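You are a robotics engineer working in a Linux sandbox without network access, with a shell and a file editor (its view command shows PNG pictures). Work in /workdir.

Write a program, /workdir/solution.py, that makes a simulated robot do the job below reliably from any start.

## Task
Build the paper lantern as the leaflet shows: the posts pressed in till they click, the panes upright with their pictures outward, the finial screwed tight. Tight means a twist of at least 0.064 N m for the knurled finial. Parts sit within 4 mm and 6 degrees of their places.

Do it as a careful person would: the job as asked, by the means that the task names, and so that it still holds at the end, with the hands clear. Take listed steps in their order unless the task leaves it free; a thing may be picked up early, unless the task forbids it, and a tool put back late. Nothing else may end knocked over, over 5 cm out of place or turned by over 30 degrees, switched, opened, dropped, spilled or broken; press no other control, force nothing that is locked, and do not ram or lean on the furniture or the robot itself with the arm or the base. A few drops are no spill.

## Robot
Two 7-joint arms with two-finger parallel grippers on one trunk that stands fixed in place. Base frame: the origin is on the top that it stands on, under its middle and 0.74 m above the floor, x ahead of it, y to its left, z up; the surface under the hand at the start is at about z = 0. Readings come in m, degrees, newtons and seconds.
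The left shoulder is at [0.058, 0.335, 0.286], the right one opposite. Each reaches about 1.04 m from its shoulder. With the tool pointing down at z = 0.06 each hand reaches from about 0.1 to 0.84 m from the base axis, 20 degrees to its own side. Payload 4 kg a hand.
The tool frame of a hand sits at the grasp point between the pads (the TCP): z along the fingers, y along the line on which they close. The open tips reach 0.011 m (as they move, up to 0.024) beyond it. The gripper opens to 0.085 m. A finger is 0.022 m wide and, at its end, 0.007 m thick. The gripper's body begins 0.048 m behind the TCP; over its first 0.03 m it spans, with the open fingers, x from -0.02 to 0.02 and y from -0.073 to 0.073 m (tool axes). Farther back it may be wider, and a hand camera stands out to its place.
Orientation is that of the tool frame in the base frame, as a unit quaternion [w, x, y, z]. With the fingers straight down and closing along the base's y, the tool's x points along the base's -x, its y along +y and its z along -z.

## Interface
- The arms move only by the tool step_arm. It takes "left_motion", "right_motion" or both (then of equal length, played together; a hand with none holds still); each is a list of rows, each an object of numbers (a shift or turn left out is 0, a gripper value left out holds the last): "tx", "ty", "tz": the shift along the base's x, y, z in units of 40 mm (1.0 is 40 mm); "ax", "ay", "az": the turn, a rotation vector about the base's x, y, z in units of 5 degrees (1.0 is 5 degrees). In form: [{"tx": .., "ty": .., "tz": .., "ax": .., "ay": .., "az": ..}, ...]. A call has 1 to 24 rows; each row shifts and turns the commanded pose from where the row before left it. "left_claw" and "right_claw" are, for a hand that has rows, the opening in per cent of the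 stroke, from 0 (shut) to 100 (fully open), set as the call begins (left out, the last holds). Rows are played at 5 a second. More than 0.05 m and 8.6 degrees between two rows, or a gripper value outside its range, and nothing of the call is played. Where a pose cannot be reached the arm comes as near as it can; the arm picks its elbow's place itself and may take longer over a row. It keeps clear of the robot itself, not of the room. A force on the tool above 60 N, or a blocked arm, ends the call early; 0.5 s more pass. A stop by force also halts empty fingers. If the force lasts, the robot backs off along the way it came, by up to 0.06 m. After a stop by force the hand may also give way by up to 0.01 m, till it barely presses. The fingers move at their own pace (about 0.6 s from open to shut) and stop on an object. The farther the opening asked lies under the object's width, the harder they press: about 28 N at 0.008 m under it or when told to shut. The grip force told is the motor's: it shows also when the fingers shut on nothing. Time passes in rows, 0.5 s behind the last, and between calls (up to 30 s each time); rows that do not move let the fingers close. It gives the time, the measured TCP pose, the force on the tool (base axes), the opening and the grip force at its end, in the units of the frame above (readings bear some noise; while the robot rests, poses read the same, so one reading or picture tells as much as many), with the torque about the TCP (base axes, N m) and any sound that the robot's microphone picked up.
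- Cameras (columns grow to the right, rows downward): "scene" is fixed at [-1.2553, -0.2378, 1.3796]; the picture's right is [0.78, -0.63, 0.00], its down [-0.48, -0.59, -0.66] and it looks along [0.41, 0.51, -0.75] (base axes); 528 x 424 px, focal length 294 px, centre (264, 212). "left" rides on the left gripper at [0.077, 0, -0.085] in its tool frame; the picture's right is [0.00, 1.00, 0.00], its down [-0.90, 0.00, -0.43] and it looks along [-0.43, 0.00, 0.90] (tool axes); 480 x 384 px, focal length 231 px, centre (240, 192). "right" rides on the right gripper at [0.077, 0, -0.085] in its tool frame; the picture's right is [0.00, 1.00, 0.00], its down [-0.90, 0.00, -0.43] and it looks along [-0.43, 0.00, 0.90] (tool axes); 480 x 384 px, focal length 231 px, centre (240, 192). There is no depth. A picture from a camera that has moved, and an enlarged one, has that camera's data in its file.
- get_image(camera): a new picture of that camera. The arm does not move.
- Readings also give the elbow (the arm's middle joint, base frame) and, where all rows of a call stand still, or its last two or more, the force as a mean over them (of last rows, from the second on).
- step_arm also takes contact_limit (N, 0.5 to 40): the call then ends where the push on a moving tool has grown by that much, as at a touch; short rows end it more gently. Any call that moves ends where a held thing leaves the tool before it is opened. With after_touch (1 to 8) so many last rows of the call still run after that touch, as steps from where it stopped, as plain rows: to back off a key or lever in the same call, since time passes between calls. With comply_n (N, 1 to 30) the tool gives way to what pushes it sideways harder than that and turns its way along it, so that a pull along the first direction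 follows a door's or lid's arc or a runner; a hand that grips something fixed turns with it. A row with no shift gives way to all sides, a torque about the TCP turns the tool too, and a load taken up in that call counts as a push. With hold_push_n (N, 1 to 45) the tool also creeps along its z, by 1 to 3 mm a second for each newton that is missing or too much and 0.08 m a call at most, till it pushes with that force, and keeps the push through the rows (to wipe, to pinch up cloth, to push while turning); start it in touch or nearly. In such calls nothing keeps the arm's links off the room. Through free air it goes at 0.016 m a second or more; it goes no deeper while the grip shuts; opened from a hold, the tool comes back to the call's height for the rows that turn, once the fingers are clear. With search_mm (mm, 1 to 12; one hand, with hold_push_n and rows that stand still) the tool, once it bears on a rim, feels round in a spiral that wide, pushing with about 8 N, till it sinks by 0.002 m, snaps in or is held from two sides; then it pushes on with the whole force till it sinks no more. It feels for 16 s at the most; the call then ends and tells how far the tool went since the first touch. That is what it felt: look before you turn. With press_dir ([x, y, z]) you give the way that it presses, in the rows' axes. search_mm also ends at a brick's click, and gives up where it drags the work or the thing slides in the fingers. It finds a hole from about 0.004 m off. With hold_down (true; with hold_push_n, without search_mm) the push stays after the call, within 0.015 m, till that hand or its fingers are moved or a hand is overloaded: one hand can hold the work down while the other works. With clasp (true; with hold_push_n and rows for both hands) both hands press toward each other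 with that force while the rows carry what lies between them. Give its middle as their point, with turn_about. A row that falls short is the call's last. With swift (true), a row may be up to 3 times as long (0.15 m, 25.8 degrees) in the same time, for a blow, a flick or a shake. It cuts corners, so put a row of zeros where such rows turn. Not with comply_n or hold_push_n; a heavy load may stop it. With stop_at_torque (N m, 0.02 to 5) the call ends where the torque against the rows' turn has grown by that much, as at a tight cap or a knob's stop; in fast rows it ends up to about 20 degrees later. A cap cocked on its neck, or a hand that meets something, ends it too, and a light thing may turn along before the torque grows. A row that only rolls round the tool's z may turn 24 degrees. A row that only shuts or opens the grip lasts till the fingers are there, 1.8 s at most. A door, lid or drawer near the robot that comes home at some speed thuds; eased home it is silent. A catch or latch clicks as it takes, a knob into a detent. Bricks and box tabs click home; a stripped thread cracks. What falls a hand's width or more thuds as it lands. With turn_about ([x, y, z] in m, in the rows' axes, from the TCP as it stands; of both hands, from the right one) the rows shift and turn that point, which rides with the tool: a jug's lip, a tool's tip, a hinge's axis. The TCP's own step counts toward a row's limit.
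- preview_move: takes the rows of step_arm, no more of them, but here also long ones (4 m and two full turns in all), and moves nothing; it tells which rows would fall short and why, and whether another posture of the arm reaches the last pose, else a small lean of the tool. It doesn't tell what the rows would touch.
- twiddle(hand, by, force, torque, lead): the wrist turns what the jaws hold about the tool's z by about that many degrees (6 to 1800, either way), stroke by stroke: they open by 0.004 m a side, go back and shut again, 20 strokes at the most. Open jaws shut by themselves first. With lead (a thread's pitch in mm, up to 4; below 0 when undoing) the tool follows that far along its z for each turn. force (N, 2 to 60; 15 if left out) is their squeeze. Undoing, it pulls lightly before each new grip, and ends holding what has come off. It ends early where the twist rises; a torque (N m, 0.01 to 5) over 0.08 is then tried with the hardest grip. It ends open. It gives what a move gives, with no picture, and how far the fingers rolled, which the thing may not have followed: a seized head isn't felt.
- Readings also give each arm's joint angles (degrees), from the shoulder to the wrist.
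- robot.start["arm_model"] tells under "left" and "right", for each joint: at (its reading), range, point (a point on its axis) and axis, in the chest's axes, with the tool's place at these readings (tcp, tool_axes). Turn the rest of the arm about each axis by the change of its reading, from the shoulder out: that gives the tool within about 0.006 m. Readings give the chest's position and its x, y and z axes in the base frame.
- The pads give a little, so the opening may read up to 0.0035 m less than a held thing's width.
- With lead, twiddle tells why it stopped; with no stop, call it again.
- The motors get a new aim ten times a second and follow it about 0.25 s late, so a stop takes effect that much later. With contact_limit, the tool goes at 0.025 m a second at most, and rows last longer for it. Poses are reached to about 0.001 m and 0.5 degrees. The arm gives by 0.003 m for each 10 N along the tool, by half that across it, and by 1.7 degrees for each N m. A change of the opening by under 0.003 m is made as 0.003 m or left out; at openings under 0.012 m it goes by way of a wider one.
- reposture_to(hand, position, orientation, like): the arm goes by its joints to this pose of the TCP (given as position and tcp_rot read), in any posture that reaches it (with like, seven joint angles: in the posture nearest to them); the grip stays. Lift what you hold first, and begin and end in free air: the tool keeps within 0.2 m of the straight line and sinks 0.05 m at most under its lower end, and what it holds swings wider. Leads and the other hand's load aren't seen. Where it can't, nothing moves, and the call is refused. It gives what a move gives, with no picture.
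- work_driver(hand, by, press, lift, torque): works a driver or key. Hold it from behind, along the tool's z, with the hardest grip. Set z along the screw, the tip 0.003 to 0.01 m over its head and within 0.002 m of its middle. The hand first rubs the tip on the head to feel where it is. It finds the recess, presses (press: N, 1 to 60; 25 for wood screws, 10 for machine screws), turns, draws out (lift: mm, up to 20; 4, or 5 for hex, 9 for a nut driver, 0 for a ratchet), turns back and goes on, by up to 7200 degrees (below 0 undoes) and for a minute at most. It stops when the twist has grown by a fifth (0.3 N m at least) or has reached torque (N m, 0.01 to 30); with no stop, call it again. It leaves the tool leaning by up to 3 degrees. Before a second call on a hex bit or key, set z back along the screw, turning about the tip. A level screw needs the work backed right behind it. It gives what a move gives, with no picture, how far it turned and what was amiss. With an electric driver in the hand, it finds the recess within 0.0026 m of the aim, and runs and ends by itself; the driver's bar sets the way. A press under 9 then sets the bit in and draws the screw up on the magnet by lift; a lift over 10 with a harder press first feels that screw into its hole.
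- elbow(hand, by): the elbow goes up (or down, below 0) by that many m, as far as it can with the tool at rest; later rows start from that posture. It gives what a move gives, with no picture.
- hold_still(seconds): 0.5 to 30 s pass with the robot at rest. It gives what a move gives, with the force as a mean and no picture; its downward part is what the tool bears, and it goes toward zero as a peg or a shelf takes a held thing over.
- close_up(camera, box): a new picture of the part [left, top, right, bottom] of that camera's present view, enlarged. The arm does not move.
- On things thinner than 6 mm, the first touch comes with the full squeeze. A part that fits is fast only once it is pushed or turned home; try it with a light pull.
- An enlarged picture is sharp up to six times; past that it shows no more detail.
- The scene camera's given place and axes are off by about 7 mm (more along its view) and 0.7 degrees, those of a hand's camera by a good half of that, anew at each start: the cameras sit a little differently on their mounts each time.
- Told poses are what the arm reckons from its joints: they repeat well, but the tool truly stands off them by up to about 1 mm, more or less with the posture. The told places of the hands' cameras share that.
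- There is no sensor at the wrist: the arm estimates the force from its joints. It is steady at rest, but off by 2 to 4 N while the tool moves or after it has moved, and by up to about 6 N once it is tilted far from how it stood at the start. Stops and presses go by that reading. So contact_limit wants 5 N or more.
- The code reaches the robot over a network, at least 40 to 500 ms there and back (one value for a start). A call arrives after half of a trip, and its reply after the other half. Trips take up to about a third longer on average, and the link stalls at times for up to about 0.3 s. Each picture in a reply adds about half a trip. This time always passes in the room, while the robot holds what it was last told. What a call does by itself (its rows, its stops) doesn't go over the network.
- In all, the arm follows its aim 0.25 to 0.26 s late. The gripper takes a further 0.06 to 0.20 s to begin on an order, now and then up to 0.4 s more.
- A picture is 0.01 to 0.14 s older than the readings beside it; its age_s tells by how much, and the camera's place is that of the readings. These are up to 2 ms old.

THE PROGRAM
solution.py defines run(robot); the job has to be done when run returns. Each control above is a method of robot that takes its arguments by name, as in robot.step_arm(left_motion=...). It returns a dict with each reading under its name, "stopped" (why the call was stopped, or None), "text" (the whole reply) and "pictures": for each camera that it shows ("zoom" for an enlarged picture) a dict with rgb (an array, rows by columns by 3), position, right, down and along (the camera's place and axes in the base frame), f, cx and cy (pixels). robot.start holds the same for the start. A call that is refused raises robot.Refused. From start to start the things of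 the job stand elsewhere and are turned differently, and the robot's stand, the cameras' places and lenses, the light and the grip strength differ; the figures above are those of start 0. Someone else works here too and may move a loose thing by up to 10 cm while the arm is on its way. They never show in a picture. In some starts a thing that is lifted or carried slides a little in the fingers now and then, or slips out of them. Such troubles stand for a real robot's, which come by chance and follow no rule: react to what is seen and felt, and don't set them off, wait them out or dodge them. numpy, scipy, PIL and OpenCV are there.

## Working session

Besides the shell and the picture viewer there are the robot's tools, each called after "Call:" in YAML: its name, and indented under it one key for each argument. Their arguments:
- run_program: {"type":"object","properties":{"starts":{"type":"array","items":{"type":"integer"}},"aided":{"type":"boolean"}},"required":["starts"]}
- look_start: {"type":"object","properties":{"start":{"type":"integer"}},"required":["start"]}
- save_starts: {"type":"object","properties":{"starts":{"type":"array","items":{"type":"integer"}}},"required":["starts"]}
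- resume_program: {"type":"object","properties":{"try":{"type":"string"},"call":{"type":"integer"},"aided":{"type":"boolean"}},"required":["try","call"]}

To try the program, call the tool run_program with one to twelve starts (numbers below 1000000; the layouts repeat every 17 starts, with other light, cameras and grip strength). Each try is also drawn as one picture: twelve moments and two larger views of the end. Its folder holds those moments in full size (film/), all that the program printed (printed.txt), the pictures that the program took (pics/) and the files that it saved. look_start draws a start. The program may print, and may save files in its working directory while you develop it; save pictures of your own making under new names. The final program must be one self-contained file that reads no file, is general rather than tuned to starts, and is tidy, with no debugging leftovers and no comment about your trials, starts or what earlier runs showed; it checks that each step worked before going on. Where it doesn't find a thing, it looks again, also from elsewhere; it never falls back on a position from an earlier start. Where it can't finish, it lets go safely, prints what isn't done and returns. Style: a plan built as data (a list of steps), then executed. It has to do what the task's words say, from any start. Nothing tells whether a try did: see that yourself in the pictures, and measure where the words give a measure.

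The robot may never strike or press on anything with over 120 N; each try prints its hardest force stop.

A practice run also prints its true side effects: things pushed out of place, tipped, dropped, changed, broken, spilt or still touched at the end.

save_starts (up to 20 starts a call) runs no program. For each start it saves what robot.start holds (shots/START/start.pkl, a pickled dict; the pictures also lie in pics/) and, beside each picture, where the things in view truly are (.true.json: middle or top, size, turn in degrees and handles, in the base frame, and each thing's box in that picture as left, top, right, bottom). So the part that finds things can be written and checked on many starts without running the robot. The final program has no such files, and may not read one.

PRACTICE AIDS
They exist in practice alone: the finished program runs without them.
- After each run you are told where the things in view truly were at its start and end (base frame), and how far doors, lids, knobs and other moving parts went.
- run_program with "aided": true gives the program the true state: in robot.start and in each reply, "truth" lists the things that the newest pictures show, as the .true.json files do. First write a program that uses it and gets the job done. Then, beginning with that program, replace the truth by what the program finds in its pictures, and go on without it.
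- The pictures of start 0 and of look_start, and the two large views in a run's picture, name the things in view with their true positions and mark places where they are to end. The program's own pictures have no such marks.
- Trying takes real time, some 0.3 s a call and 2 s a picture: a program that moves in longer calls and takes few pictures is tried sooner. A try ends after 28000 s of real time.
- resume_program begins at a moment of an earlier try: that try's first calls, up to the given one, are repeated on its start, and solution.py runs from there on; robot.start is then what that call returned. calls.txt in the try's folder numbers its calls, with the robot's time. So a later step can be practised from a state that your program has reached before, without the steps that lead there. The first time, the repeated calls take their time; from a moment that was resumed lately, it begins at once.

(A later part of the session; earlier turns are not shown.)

```bash
cd /workdir && ls && wc -l src/* devtail.py && cat src/00_head.py src/10_shapes.py
```

```text
build.sh
cstat.py
dat.py
devtail.py
dv.py
ed.py
lc.sh
lg.sh
lib0.py
log.txt
mm.py
mont.py
my
o_cal.py
o_col.py
o_exp.py
o_f2.py
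o_feas.py
o_lay.py
o_map.py
o_over.py
o_shape.py
o_shape2.py
o_side.py
o_sur.py
o_tpl.py
off.py
pics
runs
shots
solution.py
src
start0
t_survey.py
tab.py
tile.py
tr.py
   129 src/00_head.py
   277 src/10_shapes.py
   413 src/20_sight.py
   262 src/30_hand.py
   437 src/40_scene.py
   591 src/50_job.py
    94 devtail.py
  2203 total
"""Builds the paper lantern: posts, tea light, panes, roof and finial.

The hand cameras find every part by its colour and outline and measure it again in the
fingers. The job is a list of steps; each step is checked before the next one begins.
Lengths are in metres, angles in degrees, poses are 4 x 4 matrices in the base frame.
"""
import collections
import dataclasses
import functools
import heapq
import itertools
import math

import cv2
import numpy as np
from scipy.ndimage import gaussian_filter, map_coordinates
from scipy.spatial import ConvexHull
from scipy.spatial.transform import Rotation
from scipy.special import expit

MM = 0.001
UP = np.array([0.0, 0.0, 1.0])
STROKE = 0.085
STILL = {"tx": 0.0}


class Trouble(Exception):
    """An action did not turn out as it should."""


class NoGrasp(Trouble):
    """No hand can take a part from where it is to where it should go."""


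# ---------------------------------------------------------------- poses

def shift(x=0.0, y=0.0, z=0.0):
    pose = np.eye(4)
    pose[:3, 3] = x, y, z
    return pose


def turn(x=0.0, y=0.0, z=0.0):
    """A turn by a rotation vector in degrees."""
    pose = np.eye(4)
    pose[:3, :3] = cv2.Rodrigues(np.radians([x, y, z]))[0]
    return pose


def inverse(pose):
    back = np.eye(4)
    back[:3, :3] = pose[:3, :3].T
    back[:3, 3] = -pose[:3, :3].T @ pose[:3, 3]
    return back


def apply(pose, points):
    return np.asarray(points, float) @ pose[:3, :3].T + pose[:3, 3]


def unit(vector):
    return vector / np.maximum(np.linalg.norm(vector, axis=-1, keepdims=True), 1e-12)


def wrap(angle, period=360.0):
    return (angle + period / 2) % period - period / 2


def azimuth(vector):
    return math.degrees(math.atan2(vector[1], vector[0]))


def angle_between(a, b):
    return math.degrees(math.acos(np.clip(unit(a) @ unit(b), -1.0, 1.0)))


def difference(start, end):
    """The shift and the turn (base axes) that lead from one pose to another."""
    spin = Rotation.from_matrix(end[:3, :3] @ start[:3, :3].T).as_rotvec(degrees=True)
    return end[:3, 3] - start[:3, 3], spin


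def moved(pose, offset=(0, 0, 0), spin=(0, 0, 0)):
    """The pose shifted along, and turned in place about, the base axes."""
    result = turn(*spin) @ pose
    result[:3, 3] = pose[:3, 3] + offset
    return result


def raised(pose, height):
    return moved(pose, height * UP)


def at_height(pose, z):
    return raised(pose, z - pose[2, 3])


def gap(a, b):
    """Distance and angle between two poses."""
    offset, spin = difference(a, b)
    return np.linalg.norm(offset), np.linalg.norm(spin)


def pointing_down(heading, lean=0.0):
    """Tool axes with the camera looking toward heading; lean turns its view downward."""
    return turn(z=heading) @ turn(y=180.0 + lean)


class Frame:
    """A pose that may ride on another frame."""

    def __init__(self, pose=None, carrier=None):
        self.pose, self.carrier = pose, carrier

    @property
    def world(self):
        return self.pose if self.carrier is None else self.carrier.world @ self.pose

    def attach(self, carrier):
        """Changes the carrier and stays in place."""
        self.pose = self.world if carrier is None else inverse(carrier.world) @ self.world
        self.carrier = carrier


def set_poses(frames, poses):
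    for frame, pose in zip(frames, poses):
        frame.pose = pose


# ---------------------------------------------------------------- shapes

class Solid:
    """A convex body. Its paint names the colour that lies within its outline."""

    def __init__(self, corners, paint=None):
        hull = ConvexHull(corners)
        self.corners, self.paint = hull.points[hull.vertices], paint
        self.planes = np.unique(hull.equations.round(7), axis=0)
        face, corner = np.nonzero(hull.neighbors > np.arange(len(hull.neighbors))[:, None])
        self.ends = hull.points[hull.simplices[face[:, None], (corner[:, None] + [1, 2]) % 3]]
        self.faces = hull.equations[np.stack([face, hull.neighbors[face, corner]], axis=1)]

    def distance(self, points):
        """How far the points lie outside, at least; below 0 inside."""
        return (points @ self.planes[:, :3].T + self.planes[:, 3]).max(axis=-1)

    def entry(self, eye, rays):
        """At which multiple of each ray it enters the body; infinite where it does not."""
        height = self.planes[:, :3] @ eye + self.planes[:, 3]
        slope = rays @ self.planes[:, :3].T
        crossing = -height / np.where(np.abs(slope) < 1e-9, 1e-9, slope)
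        falling = slope <= -1e-9
        near = np.where(falling, crossing, -np.inf).max(axis=-1)
        far = np.where(falling, np.inf, crossing).min(axis=-1)
        return np.where((near < far) & (near > 0), near, np.inf)

    def dots(self, spacing):
        """Points along all its edges."""
        counts = np.ceil(np.linalg.norm(self.ends[:, 1] - self.ends[:, 0], axis=1) / spacing).astype(int)
        return np.vstack([self.corners] + [np.linspace(*ends, n + 1)[1:-1] for ends, n in zip(self.ends, counts)])

    def outline(self, eye):
        """The edges that bound the body as seen from the eye."""
        facing = self.faces[..., :3] @ eye + self.faces[..., 3] > 0
        return self.ends[facing[:, 0] != facing[:, 1]]


def block(x, y, z, paint=None):
    """A box from three ranges in mm; a single number is a half width."""
    ranges = [(-r, r) if np.isscalar(r) else r for r in (x, y, z)]
    return Solid(np.array(list(itertools.product(*ranges))) * MM, paint)


def stack(levels, paint=None, sides=4):
    """A square or round body from (height, half width) levels in mm."""
    angles = np.radians((np.arange(sides) + 0.5) * 360 / sides)
    ring = np.column_stack([np.cos(angles), np.sin(angles)]) / (math.sqrt(0.5) if sides == 4 else 1)
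    return Solid([np.append(xy * half, z) * MM for z, half in levels for xy in ring], paint)


def disc(height, radius):
    """A round, flat mark."""
    return stack([(height, radius), (height + 0.05, radius)], sides=24)


def placed(solid, pose):
    return Solid(apply(pose, solid.corners), solid.paint)


def limb(start, end, radius):
    """A round rod between two points."""
    balls = radius * 1.06 * unit(np.array([d for d in itertools.product((-1, 0, 1), repeat=3) if any(d)]))
    return Solid(np.vstack([start + balls, end + balls]))


class Thing(Frame):
    """A rigid thing: its solids, the flat marks on them and after how many degrees it repeats."""

    def __init__(self, name, solids, marks=(), period=360.0):
        super().__init__()
        self.name, self.solids, self.marks, self.period = name, solids, list(marks), period
        self.paint = solids[0].paint
        self.corners = np.vstack([solid.corners for solid in solids])
        self.centre = (self.corners.min(0) + self.corners.max(0)) / 2
        self.radius = np.linalg.norm(self.corners - self.centre, axis=1).max()
        self.rests = [np.eye(4)]
        self.last_seen, self.askew = None, False

    @property
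    def extent(self):
        return apply(self.world, self.corners)

    @property
    def middle(self):
        return apply(self.world, self.centre)

    @property
    def upright(self):
        return self.world[2, 2] > 0.9

    def forget(self):
        """Gives up the thing's pose; where it was last stays as a hint."""
        if self.pose is not None:
            self.last_seen, self.pose, self.carrier = self.middle * [1, 1, 0], None, None

    def distance(self, points):
        local = apply(inverse(self.world), points)
        return np.min([solid.distance(local) for solid in self.solids], axis=0)

    def entry(self, eye, rays):
        back = inverse(self.world)
        eye, rays = apply(back, eye), rays @ back[:3, :3].T
        return np.min([solid.entry(eye, rays) for solid in self.solids], axis=0)


@dataclasses.dataclass(eq=False)
class Grasp:
    """A way to hold a part."""

    pose: np.ndarray     # of the tool, in the part's frame
    width: float         # of the part between the pads
    price: float         # 0 for the firmest hold
    clasp: float = 0.0   # the opening to ask for; near the width, the grip is gentle
    plunge: float = 0.0  # how much deeper the fingers feel their way before they shut

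    @property
    def open_width(self):
        return min(self.width + 0.022, STROKE)


def grasps_of(width, holds, headings, leans=range(-90, 91, 15), **manner):
    """Grasps from lengths in mm.

    A hold is a point (y, z) that the fingers point at, and the depth by which their tips reach
    beyond it. The first hold is the firmest.
    """
    return [Grasp(shift(0, y * MM, z * MM) @ pointing_down(heading, lean)
                  @ shift(z=depth * MM - tip_reach(width * MM)), width * MM, 0.4 * rank, **manner)
            for heading in headings for lean in leans for rank, (y, z, depth) in enumerate(holds)]


class Part(Thing):
    """A thing to be fitted.

    It has grasps to fit it with, and passing ones that leave those free for the other hand.
    On the table it rests at one of its tilts.
    """

    def __init__(self, name, solids, period, tilts, grasps, passing=(), marks=()):
        super().__init__(name, solids, marks, period)
        self.grasps, self.passing = grasps, list(passing)
        self.grasp, self.slipped = None, False
        self.rests = [self.resting(tilt) for tilt in tilts]

    def resting(self, tilt):
        pose = turn(y=tilt) @ shift(*-self.centre)
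        return raised(pose, -apply(pose, self.corners)[:, 2].min())


def fixed(name, solids, pose=np.eye(4)):
    thing = Thing(name, solids)
    thing.pose = pose
    return thing


# Each part has its origin under its middle. The lantern's x points away from the white mark,
# a pane's x away from its picture.
SOCKETS = [shift(x * MM, y * MM, 14 * MM) for x in (45, -45) for y in (45, -45)]
TEA_LIGHT_PLACE = shift(z=20 * MM)
PANE_PLACES = {side: turn(z=angle) @ shift(-45 * MM, 0, 26 * MM)
               for side, angle in (("front", 0), ("right", 90), ("back", 180), ("left", -90))}
ROOF_PLACE = shift(z=124 * MM)
FINIAL_LOOSE, FINIAL_HOME = shift(z=54 * MM), shift(z=48 * MM)
POST_SLOTS = [shift(x * MM, y * MM, 10 * MM) for x in (30, -30) for y in (30, -30)]
PANE_SLOTS = [shift(x * MM, y * MM, 6 * MM) for x in (39.7, -39.7) for y in (58, -58)]
SQUARE, ROUND = range(0, 360, 90), range(0, 360, 30)


def make_base():
    flat = (26.0, 26.05)
    marks = [block((-65.5, -55.5), 25, flat, "white"), disc(26, 20.5)]
    marks += [placed(block(6, 6, flat), at_height(socket, 0)) for socket in SOCKETS]
    return Thing("base", [block(66, 66, (0, 26), "brown")], marks, period=90)


def make_post():
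    solids = [stack([(12, 9), (110, 9), (118, 7.5)], "dark wood"),
              block(5.5, 5.5, (0, 12), "light wood")]
    grasps = grasps_of(18, [(0, 98, 14), (0, 98, 5), (0, 98, -2)], SQUARE, range(-30, 31, 15))
    passing = grasps_of(18, [(0, 48, 6), (0, 30, 6), (0, 48, 1)], SQUARE, (-90, -60, 60, 90))
    return Part("post", solids, 90, (90,), grasps, passing)


def make_tea_light():
    solids = [stack([(0, 19.1), (18.4, 19.1)], "white", 24),
              stack([(18.4, 2.2), (26, 4.9), (38, 0.8)], "brass", 12)]
    grasps = grasps_of(38, [(0, 13, 5.5)], ROUND, clasp=33 * MM)
    return Part("tea light", solids, 1, (0, 90, 133), grasps, marks=[disc(18.4, 19.1)])


def make_pane(picture, paint):
    holds = [(0, 90, 14), (10, 90, 14), (-10, 90, 14), (0, 96, 9), (10, 96, 9), (-10, 96, 9)]
    grasps = grasps_of(2.4, holds, (90, -90), range(-60, 61, 15))
    passing = grasps_of(79.2, [(0, 52, 0)], (0, 180), (-90, 90), clasp=75 * MM, plunge=5 * MM)
    passing += grasps_of(2.4, [(28, 52, 10), (-28, 52, 10)], (90, -90), (-105, -90, -75, 75, 90, 105))
    solids = [block(1.2, 39.6, (0, 104.5), paint)]
    return Part(f"{picture} pane", solids, 180, (90,), grasps, passing)


def make_roof():
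    solids = [stack([(12.7, 58.2), (30.5, 16)], "orange"), block(61.8, 61.8, (0, 12.7), "wood"),
              block(15.8, 15.8, (29.5, 48)), stack([(48, 3), (56.5, 3)], "brass", 8)]
    return Part("roof", solids, 90, (0,), grasps_of(32, [(0, 41, 7.5), (0, 41, 4)], SQUARE))


def make_finial():
    solids = [stack([(0, 11.75), (15.2, 11.75)], "brass", 24),
              stack([(16, 3.5), (22.5, 6.7), (26, 5.7), (31.8, 0.9)], "brass", 16)]
    grasps = grasps_of(24, [(0, 8, 5.5), (0, 13, 3.5), (0, 9, 1.5)], ROUND)
    return Part("finial", solids, 1, (0, 90, 121), grasps, marks=[disc(15.2, 11.25)])


def make_post_rack():
    return Thing("post rack", [block(52, 52, (0, 22), "light wood")], period=90)


def make_pane_rack():
    return Thing("pane rack", [block(58, 108, (0, 22), "light wood")], period=180)


def make_leaflet():
    corners = [(x, y, z) for y in (-210, 210) for x, z in ((-96, 0), (96, 0), (0, 265))]
    return Thing("leaflet", [Solid(np.array(corners) * MM, "paper")], period=180)


def make_mast():
    return fixed("mast", [stack([(0, 54), (80, 54)], sides=12), block((-120, 78), 30, (75, 118)),
                          block(22, 22, (100, 1000))])


def tip_reach(opening):
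    """How far the finger tips reach beyond the TCP."""
    return float(np.interp(opening, [0, 0.02, 0.039, 0.06, STROKE], [24, 24, 22.4, 18.5, 11])) * MM


def gripper(opening):
    """The gripper's solids in the tool frame; the first two are its finger tips."""
    half, tip = opening / 2 / MM, tip_reach(opening) / MM
    knuckle = 61 + 13 * opening / STROKE
    finger = [(11, half, tip), (11, half + 7.5, tip), (11, half + 14, tip - 18),
              (11, half, tip - 38), (11, half + 14, tip - 38)]
    link = [(14, half + 4, tip - 36), (14, half + 17, tip - 30), (20, half + 33, tip - 46),
            (20, knuckle, -60), (20, knuckle, -95), (20, 10, -95), (20, 10, -55)]
    solids = [Solid([np.array([sx * x, sy * y, z]) * MM for x, y, z in part for sx in (-1, 1)])
              for part in (finger, link) for sy in (-1, 1)]
    return solids + [block(20, 38, (-80, -48)), stack([(-78, 39), (-170, 46)], sides=12),
                     block((-53, -35), 18, (-120, -80)), block((62, 98), 14, (-120, -79)),
                     block((30, 76), 46, (-156, -124))]


@functools.cache
def gripper_dots(millimetres):
    """Points all over the hand at an opening, and the room that each of them wants."""
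    solids = gripper(millimetres * MM) + [stack([(-170, 47), (-350, 47)], sides=10)]
    tips = np.vstack([solid.dots(5 * MM) for solid in solids[:2]])
    rest = np.vstack([solid.dots(11 * MM) for solid in solids[2:]])
    return np.vstack([tips, rest]), np.repeat([1.2 * MM, 5 * MM], [len(tips), len(rest)])


def room(points, obstacles):
    """How far each point is from the table and from the nearest obstacle."""
    gaps = points[:, 2].copy()
    for thing in obstacles:
        near = np.linalg.norm(points - thing.middle, axis=1) < thing.radius + 0.06
        if near.any():
            gaps[near] = np.minimum(gaps[near], thing.distance(points[near]))
    return gaps


def clearance(pose, opening, obstacles):
    """The room to spare around the whole hand, and around all but its finger tips."""
    points, wanted = gripper_dots(round(opening / MM))
    spare = room(apply(pose, points), obstacles) - wanted
    return spare.min(), spare[wanted > 2 * MM].min()
```

```bash
cd /workdir && cat src/20_sight.py
```

```text
# ---------------------------------------------------------------- pictures

# Ranges of hue (degrees; red is 0, yellow -75), saturation and lightness (logarithmic; the
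# table's lightness is 0), after the table's own colour has corrected the camera's cast.
PAINTS = {
    "table": ((125, 160), (0.15, 0.36), (-0.8, 0.5)),
    "brown": ((-50, -8), (0.09, 0.5), (-1.8, 0.45)),
    "dark wood": ((-70, 0), (0.06, 0.8), (-3.0, -0.2)),
    "light wood": ((-88, -49), (0.18, 0.6), (-0.7, 0.9)),
    "orange": ((-60, -28), (0.38, 1.1), (-1.0, 0.7)),
    "wood": ((-85, -5), (0.08, 1.1), (-3.0, 0.9)),
    "brass": ((-105, -58), (0.16, 2.5), (-3.0, 0.9)),
    "yellow": ((-95, -60), (0.52, 2.5), (-1.5, 0.9)),
    "red": ((-22, 16), (0.42, 2.0), (-1.6, 0.3)),
    "green": ((-175, -112), (0.18, 1.5), (-1.7, 0.4)),
    "blue": ((88, 124), (0.27, 1.5), (-1.7, 0.2)),
    "white": ((-360, 360), (-1, 0.13), (0.22, 2.0)),
    "paper": ((-360, 360), (-1, 0.15), (-0.45, 2.0)),
}
TABLE_CHROMA = np.array([-0.19, 0.14])
CLIPPED = 249


def told_camera(picture):
    """The camera's pose as the robot reckons it: x right, y down, z along the view."""
    pose = shift(*picture["position"])
    axes = np.column_stack([picture["right"], picture["down"], picture["along"]])
    pose[:3, :3] = Rotation.from_matrix(axes).as_matrix()
    return pose


def tint(rgb, expected):
    """Red and blue against green, and lightness, all as logarithms.

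    An overexposed channel is taken to be as bright as suits the expected red and blue.
    """
    logs, ideal = np.log(rgb + 8.0), np.array([expected[0], 0.0, expected[1]], np.float32)
    clipped = rgb > CLIPPED
    clipped &= ~clipped.all(axis=-1, keepdims=True)
    logs = np.where(clipped, (logs - ideal).max(axis=-1, keepdims=True) + ideal, logs)
    red, green, blue = np.moveaxis(logs, -1, 0)
    return np.stack([red - green, blue - green, (red + green + blue) / 3], axis=-1)


def within(value, limits, softness):
    return expit((value - limits[0]) / softness) * expit((limits[1] - value) / softness)


class View(Frame):
    """A picture with the pose of its camera and the parts of the robot that are in the way."""

    def __init__(self, picture, lens, robot_parts, table_tint=None):
        super().__init__(told_camera(picture))
        self.lens, self.robot_parts = lens, robot_parts
        self.rgb = picture["rgb"].astype(np.float32)
        self.size = np.array(self.rgb.shape[1::-1])
        self.focal = picture["f"]
        self.centre = np.array([picture["cx"], picture["cy"]]) - 0.5
        self.table_tint = self.gauge_table(table_tint)
        self.maps = {}

    @property
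    def camera(self):
        return self.world @ self.lens.pose

    @property
    def eye(self):
        return self.camera[:3, 3]

    def project(self, points):
        """The pixels and the depths of points."""
        local = apply(inverse(self.camera), points)
        depth = np.maximum(local[..., 2], 1e-3)
        return local[..., :2] / depth[..., None] * self.focal + self.centre, depth

    def rays(self, pixels):
        """The directions of pixels, each of depth 1."""
        flat = (pixels - self.centre) / self.focal
        return np.concatenate([flat, np.ones_like(flat[..., :1])], axis=-1) @ self.camera[:3, :3].T

    def coarse_rays(self, step=4):
        return self.rays(np.dstack(np.meshgrid(*(np.arange(step / 2, n, step) for n in self.size))))

    def shows(self, pixels, border=0):
        return ((pixels >= border) & (pixels <= self.size - 1 - border)).all(axis=-1)

    def gauge_table(self, known):
        """The table's tint: first the commonest bluish one, later only its lightness anew."""
        tints = tint(cv2.blur(self.rgb, (3, 3))[::4, ::4], TABLE_CHROMA).reshape(-1, 3)
        if known is None:
            bluish = tints[(tints[:, 2] > 3.6) & (tints[:, 1] > tints[:, 0] + 0.05)]
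            counts, *edges = np.histogram2d(bluish[:, 0], bluish[:, 1], 60, [[-0.6, 0.6]] * 2)
            peak = np.unravel_index(cv2.GaussianBlur(counts, (3, 3), 0).argmax(), counts.shape)
            chroma = [edges[0][peak[0]] + 0.01, edges[1][peak[1]] + 0.01]
            known = np.array([*chroma, np.median(bluish[:, 2])])
        alike = tints[(np.abs(tints - known) < [0.05, 0.05, 0.6]).all(axis=1)]
        if len(alike) < 0.08 * len(tints):
            return known
        return np.array([*known[:2], np.percentile(alike[:, 2], 60)])

    def likeness(self, rgb, paint):
        """From 0 to 1, how well colours match a paint."""
        hues, saturations, lights = PAINTS[paint]
        cast, hue = self.table_tint - [*TABLE_CHROMA, 0], math.radians(np.mean(hues))
        typical = np.clip(1.7 * saturations[0], 0, None) * np.array([math.cos(hue), math.sin(hue)])
        red, blue, light = np.moveaxis(tint(rgb, typical + cast[:2]) - cast, -1, 0)
        match = (within(np.degrees(np.arctan2(blue, red)), hues, 2.5)
                 * within(np.hypot(red, blue), saturations, 0.018) * within(light, lights, 0.05))
        glaring = self.table_tint[2] > math.log(170)
        if paint in ("white", "paper") or (paint == "light wood" and glaring):
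            match = np.maximum(match, expit((rgb.min(axis=-1) - 232) / 4))
        return match

    def map(self, paint):
        if paint not in self.maps:
            smooth = cv2.GaussianBlur(self.rgb, (0, 0), 0.6)
            self.maps[paint] = self.likeness(smooth, paint).astype(np.float32)
        return self.maps[paint]

    def depth_map(self, things):
        """How far the view is free of the robot and the things, at a quarter of the size."""
        if "robot" not in self.maps:
            rays = self.coarse_rays()
            self.maps["robot"] = np.min([p.entry(self.eye, rays) for p in self.robot_parts], axis=0)
        depths = [thing.entry(self.eye, self.coarse_rays()) for thing in things]
        nearest = np.min(depths + [self.maps["robot"]], axis=0)
        return cv2.erode(np.minimum(nearest, 9.0).astype(np.float32), np.ones((2, 2), np.uint8))


def sample(image, pixels):
    """The image between its pixels; pixels is a table of (column, row) pairs."""
    return cv2.remap(image, pixels.astype(np.float32), None, cv2.INTER_LINEAR,
                     borderMode=cv2.BORDER_REPLICATE)


def evidence(views, depths, paint, points):
    """How much a table of points shows the paint in the views, and whether any view sees them."""
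    total, seen = np.zeros(points.shape[:-1]), np.zeros(points.shape[:-1])
    for view, free in zip(views, depths):
        pixels, depth = view.project(points)
        visible = view.shows(pixels) & (sample(free, (pixels - 2) / 4) > depth - 4 * MM)
        total += visible * sample(view.map(paint), pixels)
        seen += visible
    return total / np.maximum(seen, 1), np.minimum(seen, 1)


def coverage(view, points, paint, others):
    """The share of the visible points that show a paint, and the share that is visible."""
    pixels, depth = view.project(points)
    visible = view.shows(pixels)
    for thing in view.robot_parts + list(others):
        visible &= thing.entry(view.eye, view.rays(pixels)) > depth - 1 * MM
    like = sample(view.map(paint), pixels[None])[0]
    return (like * visible).sum() / max(visible.sum(), 1), visible.mean()


def search(views, thing, rest, centre, radius, others):
    """The best place, by colour, for a thing that rests in a given way; and its score up to 1.

    The thing is cut into a few level slices. Within a slice the views should agree on its
    paint, and around it on another one, best on the table's.
    """
    body = [solid for solid in thing.solids if solid.paint == thing.paint]
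    corners = apply(rest, np.vstack([solid.corners for solid in body]))
    span = np.linalg.norm(corners[:, :2], axis=1).max()
    step = float(np.clip(span / 22, 2 * MM, 8 * MM))

    def plane(half):
        count = math.ceil(half / step)
        return np.dstack(np.meshgrid(*[np.arange(-count, count + 1) * step] * 2, [0.0]))

    grid, patch = plane(radius + span) + centre * [1, 1, 0], plane(span + 5 * step)

    def cut(z, yaw):
        local = apply(inverse(turn(z=yaw) @ rest), patch + z * UP)
        return np.float32(np.min([solid.distance(local) for solid in body], axis=0) < 0.3 * step)

    low, high = corners[:, 2].min(), corners[:, 2].max()
    areas = {z: cut(z, 10).sum() for z in low + (high - low) * np.array([0.1, 0.5, 0.9])}
    depths = [view.depth_map(others) for view in views]
    bare = 0.6 if apply(rest, thing.corners)[:, 2].min() < 3 * MM else 0.0
    slices = {}
    for z in (z for z in areas if areas[z] > 0.8 * max(areas.values())):
        paint, seen = evidence(views, depths, thing.paint, grid + z * UP)
        table, _ = evidence(views, depths, "table", grid + z * UP)
        slices[z] = np.float32(paint ** 2), np.float32(np.maximum(paint ** 2, bare * (0.7 + 0.3 * seen - table) ** 2))
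    near = np.linalg.norm(grid[..., :2] - centre[:2], axis=-1) <= radius
    period = thing.period if rest[2, 2] > 0.9 else 360.0
    best = (None, -1.0)
    for yaw in np.arange(0, period, np.clip(math.degrees(1.5 * step / span), 3, 15)):
        score = 0.0
        for z, (inner, outer) in slices.items():
            inside = cut(z, yaw)
            away = cv2.distanceTransform(np.uint8(1 - inside), cv2.DIST_L2, 3)
            around = np.float32((away > 1.5) & (away < 4.5))
            score = (score + cv2.filter2D(inner, -1, inside / inside.sum())
                     - cv2.filter2D(outer, -1, around / around.sum()))
        score = np.where(near, score / len(slices), -1.0)
        peak = np.unravel_index(score.argmax(), score.shape)
        if score[peak] > best[1]:
            best = shift(*grid[peak]) @ turn(z=yaw) @ rest, float(score[peak])
    return best


def tumble(views, thing, centre, others):
    """A few poses near a point, in any attitude, in which all views show a thing's paint."""
    step = float(np.clip(thing.radius / 20, 1.2 * MM, 3 * MM))
    ticks = np.arange(-thing.radius - 0.035, thing.radius + 0.035, step)
    axes = ticks + centre[0], ticks + centre[1], np.arange(0, 2 * thing.radius + 0.04, step)
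    grid = np.stack(np.meshgrid(*axes, indexing="ij"), axis=-1)
    table = grid.reshape(len(ticks), -1, 3)
    volume = np.float32(room(grid.reshape(-1, 3), others) > -1 * MM).reshape(table.shape[:2])
    for view in views:
        paint, seen = evidence([view], [view.depth_map(others)], thing.paint, table)
        volume *= np.where(seen, paint, 0.6)
    volume = gaussian_filter(volume.reshape(grid.shape[:3]), 0.7)

    chance = np.random.default_rng(0)
    body = [solid for solid in thing.solids if solid.paint == thing.paint]
    rim = chance.permutation(np.vstack([solid.dots(6 * MM) for solid in body])) - thing.centre
    halo = rim + 3 * step * unit(rim / np.abs(rim).max(axis=0))
    points = np.vstack([0.88 * rim[:40], halo[:40]])

    def scores(places, turns):
        cells = (np.einsum("nij,pj->inp", turns.as_matrix(), points)
                 + (places - grid[0, 0, 0]).T[..., None]) / step
        found = map_coordinates(volume, cells, order=1)
        return found[:, :40].mean(axis=1) - 0.6 * found[:, 40:].mean(axis=1)

    weights = np.float64(volume.ravel()) ** 3 + 1e-12
    places = chance.choice(grid.reshape(-1, 3), 12000, p=weights / weights.sum())
    turns = Rotation.from_quat(chance.normal(size=(len(places), 4)))
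    best = np.argsort(-scores(places, turns))[:150]
    places, turns = places[best], turns[best]
    for width in np.geomspace(0.15, 0.015, 60):
        new_places = places + chance.normal(0, width * thing.radius / 2, places.shape)
        new_turns = Rotation.from_rotvec(chance.normal(0, width, places.shape)) * turns
        better = (scores(new_places, new_turns) > scores(places, turns))[:, None]
        places = np.where(better, new_places, places)
        turns = Rotation.from_quat(np.where(better, new_turns.as_quat(), turns.as_quat()))
    poses = []
    for index in np.argsort(-scores(places, turns))[:8]:
        spin = turns[index].as_rotvec(degrees=True)
        poses.append(shift(*places[index]) @ turn(*spin) @ shift(*-thing.centre))
    return poses


class Outline:
    """Points on a thing's outline in one view, and the edges that the picture has near them."""

    def __init__(self, view, thing, others, reach):
        self.view, self.thing = view, thing
        self.points, self.normals, paints = self.trace(others)
        self.count = len(self.points)
        if not self.count:
            return
        self.pixels, depth = view.project(apply(thing.world, self.points))
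        self.scale = view.focal / np.median(depth)
        self.stride = max(1.0, reach * self.scale / 30)
        self.half = math.ceil(reach * self.scale / self.stride) + 2
        self.strength, self.offsets = self.scan(paints)

    def trace(self, others):
        """Visible points along the outline, with their outward directions in the picture."""
        view, pose = self.view, self.thing.world
        found = []
        for solid in self.thing.solids + self.thing.marks:
            ends = solid.outline(apply(inverse(pose), view.eye))
            pixels, depth = view.project(apply(pose, ends))
            run = pixels[:, 1] - pixels[:, 0]
            lengths = np.linalg.norm(run, axis=1) * (depth.min(axis=1) > 0.02)
            spacing = max(2.5, min(lengths.sum(), 1500) / 130)
            along = np.arange(spacing / 2, lengths.sum(), spacing)
            edge = np.searchsorted(np.cumsum(lengths), along)
            share = 1 - (np.cumsum(lengths)[edge] - along) / lengths[edge]
            points = ends[edge, 0] + share[:, None] * (ends[edge, 1] - ends[edge, 0])
            normals = unit(run[edge, ::-1] * [1, -1])
            inward = view.project(apply(pose, solid.corners.mean(0)))[0] - pixels[edge, 0]
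            normals *= -np.sign((normals * inward).sum(axis=1, keepdims=True))
            found.append((points, normals, np.full(len(points), solid.paint or "")))
        points, normals, paints = map(np.concatenate, zip(*found))
        pixels, depth = view.project(apply(pose, points))
        keep = view.shows(pixels, 4)
        beside = view.rays(pixels + normals * (0.4 * MM * view.focal / depth)[:, None])
        for other in view.robot_parts + others + [self.thing]:
            keep &= other.entry(view.eye, beside) > depth - 1.5 * MM
        for solid in self.thing.solids:
            behind = solid.entry(apply(inverse(pose), view.eye), beside @ pose[:3, :3]) < np.inf
            keep &= ~(behind & (paints == solid.paint))
        return points[keep], normals[keep], paints[keep]

    def scan(self, paints):
        """Strength and exact offset of the edges across each point, step by step."""
        steps = np.arange(-self.half - 4, self.half + 5) * self.stride
        line = self.pixels[:, None] + steps[:, None] * self.normals[:, None]
        aside = self.normals[:, None, ::-1] * [1, -1]
        image = cv2.GaussianBlur(self.view.rgb, (0, 0), 0.55 * self.stride)
        colours = np.mean([sample(image, line + k * aside) for k in (-1, 0, 1)], axis=0)
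        slope = np.linalg.norm(colours[:, 2:] - colours[:, :-2], axis=-1)
        before, slope, after = slope[:, 2:-4], slope[:, 3:-3], slope[:, 4:-2]
        contrast = slope / (colours[:, 4:-4].mean(axis=-1) + 40)
        strength = contrast ** 2 / (contrast ** 2 + 0.12 ** 2) * (slope >= np.maximum(before, after))
        for paint in set(paints) - {""}:
            like = self.view.likeness(colours[paints == paint], paint)
            inner = np.maximum(like[:, 1:-7], like[:, 2:-6])
            outer = np.minimum(like[:, 7:-1], like[:, 8:])
            strength[paints == paint] *= (0.25 + 0.75 * inner) * (1 - 0.55 * outer)
        strength[paints == ""] *= 0.7
        strength *= self.view.shows(line[:, 4:-4], 2)
        bend = np.maximum(2 * slope - before - after, 1e-6)
        return strength, steps[4:-4] + self.stride * np.clip((after - before) / bend / 2, -0.5, 0.5)

    def motion(self):
        """How far each point has moved outward since it was traced, in pixels."""
        pixels, _ = self.view.project(apply(self.thing.world, self.points))
        return ((pixels - self.pixels) * self.normals).sum(axis=1)

    def gain(self, motions, slack):
        """The edge strength that each of several motions would come to lie on."""
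        width = math.hypot(0.8, slack * self.scale / self.stride)
        kernel = np.exp(-0.5 * (np.arange(-12, 13) / width) ** 2)
        table = np.max([k * np.roll(np.pad(self.strength, ((0, 0), (12, 12))), i - 12, axis=1)
                        for i, k in enumerate(kernel)], axis=0)
        index = np.clip(np.rint(motions / self.stride).astype(int) + self.half + 12, 0, table.shape[1] - 1)
        return table[np.arange(self.count), index].sum(axis=1)

    def match(self, slack):
        """For each point the way to its edge, in pixels, and the trust in that edge."""
        misses = self.offsets - self.motion()[:, None]
        trust = self.strength * np.exp(-0.5 * (misses / math.hypot(0.8, slack * self.scale)) ** 2)
        best = np.arange(self.count), trust.argmax(axis=1)
        return misses[best], trust[best]


class Unknown:
    """A frame whose pose is open by a spread (3 in mm, 3 in degrees) about a pivot.

    The first, rough search for edges ranges over roam times that spread.
    """

    def __init__(self, frame, spread, pivot=None, roam=1.0):
        self.frame, self.start, self.roam = frame, frame.pose, roam
        self.pivot = shift(*frame.pose[:3, 3]) if pivot is None else pivot
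        self.spread = np.array(spread, float)
        self.set(np.zeros(6))

    def set(self, value):
        """Moves the frame; the value counts in spreads."""
        self.value, change = value, value * self.spread
        self.frame.pose = (self.pivot @ shift(*change[:3] * MM) @ turn(*change[3:])
                           @ inverse(self.pivot) @ self.start)

    def slopes(self, outlines):
        """How the outlines' points move with each of the six values."""
        def motion():
            return np.concatenate([outline.motion() for outline in outlines])
        value, now, columns = self.value, motion(), []
        for nudge in np.eye(6) * 0.01:
            self.set(value + nudge)
            columns.append((motion() - now) / 0.01 if nudge @ self.spread else 0 * now)
        self.set(value)
        return np.column_stack(columns)


def scatter(outlines, unknown, slack):
    """Tries many values of an unknown and keeps the one that puts the outlines on most edges."""
    chance = np.random.default_rng(0)
    slopes = np.split(unknown.slopes(outlines), np.cumsum([o.count for o in outlines])[:-1])
    movers = [(o, s * unknown.roam) for o, s in zip(outlines, slopes) if np.abs(s).max() * unknown.roam > 0.7]
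    best = np.zeros(6)
    for width, count in ((1.1, 2500), (0.35, 600), (0.12, 300)) if movers else ():
        tries = best + np.vstack([np.zeros(6), chance.normal(0, width, (count, 6))]) * (unknown.spread > 0)
        gains = sum(o.gain(o.motion() + tries @ s.T, slack) for o, s in movers)
        doubt = ((tries + unknown.value / unknown.roam) ** 2).sum(axis=1) * 0.004 * sum(o.count for o, _ in movers)
        best = tries[(gains - doubt).argmax()]
    unknown.set(unknown.value + best * unknown.roam)


def fit(views, things, unknowns, others=(), reach=6 * MM, slack=0.8 * MM):
    """Adjusts the unknowns until the things' outlines lie on the edges in the views.

    Gives for each thing the share of its visible outline that found an edge.
    """
    def trace(span):
        everything = list(dict.fromkeys([*things, *others]))
        found = [Outline(view, thing, [t for t in everything if t is not thing], span)
                 for view in views for thing in things]
        return [outline for outline in found if outline.count >= 4]

    outlines = trace(reach)
    for unknown in unknowns if outlines else ():
        scatter(outlines, unknown, slack)
    for slacks in ((1.5 * slack, slack), (slack, slack / 2, slack / 3)):
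        outlines = trace(4 * slack)
        if not outlines:
            break
        slopes = np.hstack([unknown.slopes(outlines) for unknown in unknowns])
        variance = np.concatenate([np.full(o.count, max(1.0, o.count / 16) * (0.1 + (0.15 * MM * o.scale) ** 2))
                                   for o in outlines])
        for now in slacks:
            misses, trust = map(np.concatenate, zip(*(outline.match(now) for outline in outlines)))
            weighted = slopes.T * trust / variance
            values = np.concatenate([unknown.value for unknown in unknowns])
            values = values + np.linalg.solve(weighted @ slopes + np.eye(len(values)), weighted @ misses - values)
            for unknown, value in zip(unknowns, values.reshape(-1, 6)):
                unknown.set(value)
    support = {}
    for thing in things:
        trust = np.concatenate([[]] + [o.match(slack / 2)[1] for o in outlines if o.thing is thing])
        support[thing] = float((trust > 0.2).sum() / (len(trust) + 6))
    return support
```

```bash
cd /workdir && cat src/30_hand.py
```

```text
# ---------------------------------------------------------------- arms

class Hand(Frame):
    """One arm with its gripper and camera; its frame is the tool's."""

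    def __init__(self, rig, name):
        super().__init__()
        self.rig, self.name = rig, name
        self.side = 1.0 if name == "left" else -1.0
        start = rig.reply
        model = start["arm_model"][name]
        chest = shift(*start["chest position"])
        chest[:3, :3] = np.transpose(start["chest axes"])
        foot, self.shoulder, _, elbow, _, wrist, _ = apply(chest, model["point"])
        self.upper_arm = np.linalg.norm(elbow - self.shoulder)
        self.forearm = np.linalg.norm(wrist - elbow)
        self.length = np.linalg.norm(apply(chest, model["tcp"]) - wrist)
        self.swivel_sense = np.sign(model["axis"][0][2])
        self.roll_sense = np.sign(np.dot(model["axis"][6], model["tool_axes"][2]))
        self.column = fixed("column", [stack([(0, 48), (335, 48)], sides=16)], shift(*foot[:2]))
        self.parked = fixed("arm", [limb(self.shoulder, self.shoulder + 0.4 * UP, 0.05)])
        self.read_pose()
        self.resync()
        self.mount = inverse(self.pose) @ told_camera(start["pictures"][name])
        self.lens = Frame(np.eye(4))
        self.table_tint = self.held = None

    def reading(self, key):
        return self.rig.reply[f"{self.name}_{key}"]

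    def read_pose(self):
        w, x, y, z = self.reading("tcp_rot")
        self.pose = shift(*self.reading("position"))
        self.pose[:3, :3] = Rotation.from_quat([x, y, z, w]).as_matrix()

    @property
    def opening(self):
        return float(np.clip(self.reading("grip_width"), 0.0, STROKE))

    @property
    def camera(self):
        """The camera's pose in the tool frame, as calibrated."""
        return self.mount @ self.lens.pose

    def posture(self, pose):
        """Reach, wrist bend, last joint's angle and elbow for a tool pose, elbow up."""
        wrist = apply(pose, [0, 0, -self.length])
        reach = np.linalg.norm(wrist - self.shoulder)
        line = unit(wrist - self.shoulder)
        along = (self.upper_arm ** 2 - self.forearm ** 2 + reach ** 2) / (2 * reach)
        out = math.sqrt(max(self.upper_arm ** 2 - along ** 2, 1e-4))
        elbow = self.shoulder + along * line + out * unit(UP - line[2] * line)
        forearm = unit(wrist - elbow) @ pose[:3, :3]
        roll = -self.roll_sense * azimuth(forearm)
        return reach, angle_between(forearm, UP), roll, elbow

    def strain(self, pose):
        """0 for a comfortable tool pose; over 1 where the joints do not allow it."""
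        reach, bend, roll, _ = self.posture(pose)
        return max(0.0, (0.32 - reach) / 0.064, (reach - 0.64) / 0.078, (bend - 90) / 24,
                   (35 - bend) / 23, (abs(roll) - 115) / 55, (0.24 - self.swing(pose)) / 0.1)

    def swing(self, pose):
        """The wrist's distance from the shoulder's upright axis; less where it is behind it."""
        ahead, aside = (apply(pose, [0, 0, -self.length]) - self.shoulder)[:2]
        return math.hypot(max(ahead, 0.0), aside)

    @property
    def twisted(self):
        """Whether the arm has wound itself far out of its upright plane."""
        joints = self.reading("joint angles")
        return abs(joints[2]) > 60 or abs(joints[4]) > 100

    def untwist(self, goal):
        """Goes by the joints to a pose high in the air, with the arm in its upright plane."""
        _, bend, roll, elbow = self.posture(goal)
        wrist = apply(goal, [0, 0, -self.length])
        like = [self.swivel_sense * azimuth(wrist - self.shoulder), angle_between(elbow - self.shoulder, UP),
                0.0, angle_between(elbow - self.shoulder, wrist - elbow), 0.0, bend, roll]
        x, y, z, w = Rotation.from_matrix(goal[:3, :3]).as_quat().tolist()
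        self.rig.call("reposture_to", hand=self.name, position=goal[:3, 3].tolist(), orientation=[w, x, y, z],
                      like=[float(angle) for angle in like])
        self.resync()

    def body(self):
        """The arm and the gripper where they are now."""
        elbow = np.array(self.reading("elbow"))
        wrist, flange = apply(self.pose, [[0, 0, -self.length], [0, 0, -0.2]])
        arm = [limb(self.shoulder, elbow, 0.05), limb(elbow, wrist, 0.048), limb(wrist, flange, 0.046)]
        return [fixed("arm", arm), fixed("gripper", gripper(self.opening), self.pose)]

    def resync(self):
        """Takes the measured pose as the commanded one, after the robot has changed that."""
        self.aim, self.samples = self.pose, 0

    def settle(self):
        """Refines the idea of the commanded pose from a reading in free air."""
        offset, spin = difference(self.aim, self.pose)
        if np.linalg.norm(offset) > 2.2 * MM or np.linalg.norm(spin) > 1.0:
            self.samples = 0
        self.samples += 1
        gain = max(1.0 / self.samples, 0.2)
        self.aim = moved(self.aim, gain * offset, gain * spin)

    def route(self, goals):
        """Poses along straight legs, each turning the way that the last joint allows."""
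        start, roll, poses = self.aim, self.reading("joint angles")[6], []
        for goal in goals:
            offset, _ = difference(start, goal)
            yaw = wrap(azimuth(goal[:3, 1]) - azimuth(start[:3, 1]))
            _, rest = difference(start, moved(goal, spin=(0, 0, -yaw)))
            ways = []
            for swing in (yaw, yaw - math.copysign(360.0, yaw)):
                count = math.ceil(max(np.linalg.norm(offset) / 0.3, 1e-3,
                                      (abs(swing) + np.linalg.norm(rest)) / 45.0))
                leg = [moved(moved(start, offset * k / count, rest * k / count),
                             spin=(0, 0, swing * k / count)) for k in range(1, count + 1)]
                rolls = np.unwrap([roll] + [self.posture(p)[2] for p in [start] + leg], period=360)
                ways.append((max(abs(rolls[-1]), 178.0), abs(swing), rolls[-1], leg))
            _, _, roll, leg = min(ways, key=lambda way: way[:2])
            poses += leg
            start = goal
        return poses

    def rows(self, poses, step=None):
        """Rows that lead from the commanded pose through the poses."""
        rows = []
        for start, end in zip([self.aim] + poses, poses):
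            offset, spin = difference(start, end)
            count = 1
            if step:
                count = math.ceil(max(np.linalg.norm(offset) / step, 1e-3,
                                      np.linalg.norm(spin) / min(8.4, 600 * step)))
            values = [*(offset / 0.04 / count), *(spin / 5.0 / count)]
            rows += [dict(zip(("tx", "ty", "tz", "ax", "ay", "az"), map(float, values)))] * count
        return rows

    def can_follow(self, goals):
        """Asks the robot whether the arm gets through the poses from where it is."""
        try:
            rows = self.rows(self.route(goals))
            text = self.rig.robot.preview_move(**{f"{self.name}_motion": rows})["text"]
        except self.rig.robot.Refused:
            return False
        return "fall short" not in text

    def play(self, rows, opening=None, **options):
        """Plays rows, in as many calls as they need, until one is stopped."""
        if opening is not None:
            options[f"{self.name}_claw"] = float(np.clip(100.0 * opening / STROKE, 0.0, 100.0))
        for first in range(0, len(rows), 24):
            options[f"{self.name}_motion"] = rows[first:first + 24]
            reply = self.rig.call("step_arm", **options)
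            if reply["stopped"]:
                self.resync()
                break
        if self.held and not self.holds(self.held.grasp):
            self.resync()
            raise Trouble(f"the {self.held.name} has left the fingers")
        return reply

    def holds(self, grasp):
        least = max(grasp.width - 5 * MM, 0.4 * grasp.width)
        return least < self.opening < grasp.width + 3 * MM and self.reading("grasp_force") > 2.5

    def move(self, *goals, step=0.048, opening=None):
        """Moves through free air."""
        for way in (goals, goals[-1:]):
            stopped = self.play(self.rows(self.route(way), step) + [STILL], opening)["stopped"]
            distance, angle = gap(goals[-1], self.pose)
            if not stopped and distance < 5 * MM and angle < 3:
                self.aim = goals[-1]
                self.settle()
                return
            self.resync()
            if stopped or distance > 0.03 or angle > 10:
                break
        raise Trouble(f"the {self.name} hand did not arrive: {stopped or 'out of reach'}")

    def home_in(self, goal, point, tolerance):
        """Corrects the tool's place until a point of the tool frame is where the goal puts it."""
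        for _ in range(4):
            miss = apply(goal, point) - apply(self.pose, point)
            if np.linalg.norm(miss * [1, 1, 0.5]) < tolerance:
                break
            self.play(self.rows([moved(self.aim, 0.8 * miss)]) + [STILL])
        self.aim, self.samples = goal, 0

    def feel(self, *goals, step=3 * MM, force=6.0):
        """Moves slowly until the last goal or a touch; tells whether it touched."""
        touched = bool(self.play(self.rows(list(goals), step), contact_limit=force)["stopped"])
        if not touched:
            self.aim = goals[-1]
        return touched

    def press(self, force, rows=4, **options):
        """Pushes straight down with a force, in newtons."""
        self.play([STILL] * rows, hold_push_n=force, press_dir=[0.0, 0.0, -1.0], **options)
        self.resync()

    def set_opening(self, opening):
        self.play([STILL] * 4, opening)

    def look(self, points=None, margin=1.15):
        """A picture: the whole one, or the enlarged part that holds the points."""
        box = None if points is None else self.frame_box(points, margin)
        if box is None:
            picture = self.rig.robot.get_image(camera=self.name)["pictures"][self.name]
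        else:
            picture = self.rig.robot.close_up(camera=self.name, box=box)["pictures"]["zoom"]
        self.pose = told_camera(picture) @ inverse(self.mount)
        view = View(picture, self.lens, self.rig.body(), self.table_tint)
        self.table_tint = view.table_tint
        return view

    def frame_box(self, points, margin):
        """The part of the picture that holds the points; None where that is all of it."""
        whole = self.rig.robot.start["pictures"][self.name]
        size = np.array(whole["rgb"].shape[1::-1], float)
        local = apply(inverse(self.pose @ self.camera), points)
        pixels = local[:, :2] / np.maximum(local[:, 2:], 0.02) * whole["f"] + [whole["cx"], whole["cy"]]
        low, high = np.clip(pixels.min(0), 0, size), np.clip(pixels.max(0), 0, size)
        width = 10 * math.ceil(max(margin * ((high - low) / size).max(), 1 / 6) * size[0] / 10)
        if width >= size[0]:
            return None
        extent = size * width / size[0]
        corner = np.round(np.clip((low + high - extent) / 2, 0, size - extent))
        return [round(v) for v in (*corner, *(corner + extent))]

    def viewpoint(self, target, distance, heading, lean):
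        """The tool pose from which the camera sees the target in its middle."""
        axes = pointing_down(heading, lean)
        return shift(*(target - apply(axes @ self.camera, [0, 0, distance]))) @ axes


class Rig:
    """The robot with its latest readings."""

    def __init__(self, robot):
        self.robot, self.reply = robot, robot.start
        self.hands = [Hand(self, "left"), Hand(self, "right")]
        self.stand = [make_mast()] + [hand.column for hand in self.hands]
        self.clicks = 0

    def call(self, tool, **arguments):
        try:
            self.reply = getattr(self.robot, tool)(**arguments)
        except self.robot.Refused as refusal:
            raise Trouble(f"{tool} was refused: {refusal}") from refusal
        for hand in self.hands:
            hand.read_pose()
        heard = " ".join(line for line in self.reply["text"].splitlines() if "heard" in line)
        self.clicks += "snap" in heard or "click" in heard
        return self.reply

    def other(self, hand):
        return self.hands[hand is self.hands[0]]

    def body(self):
        return self.stand + [thing for hand in self.hands for thing in hand.body()]
```

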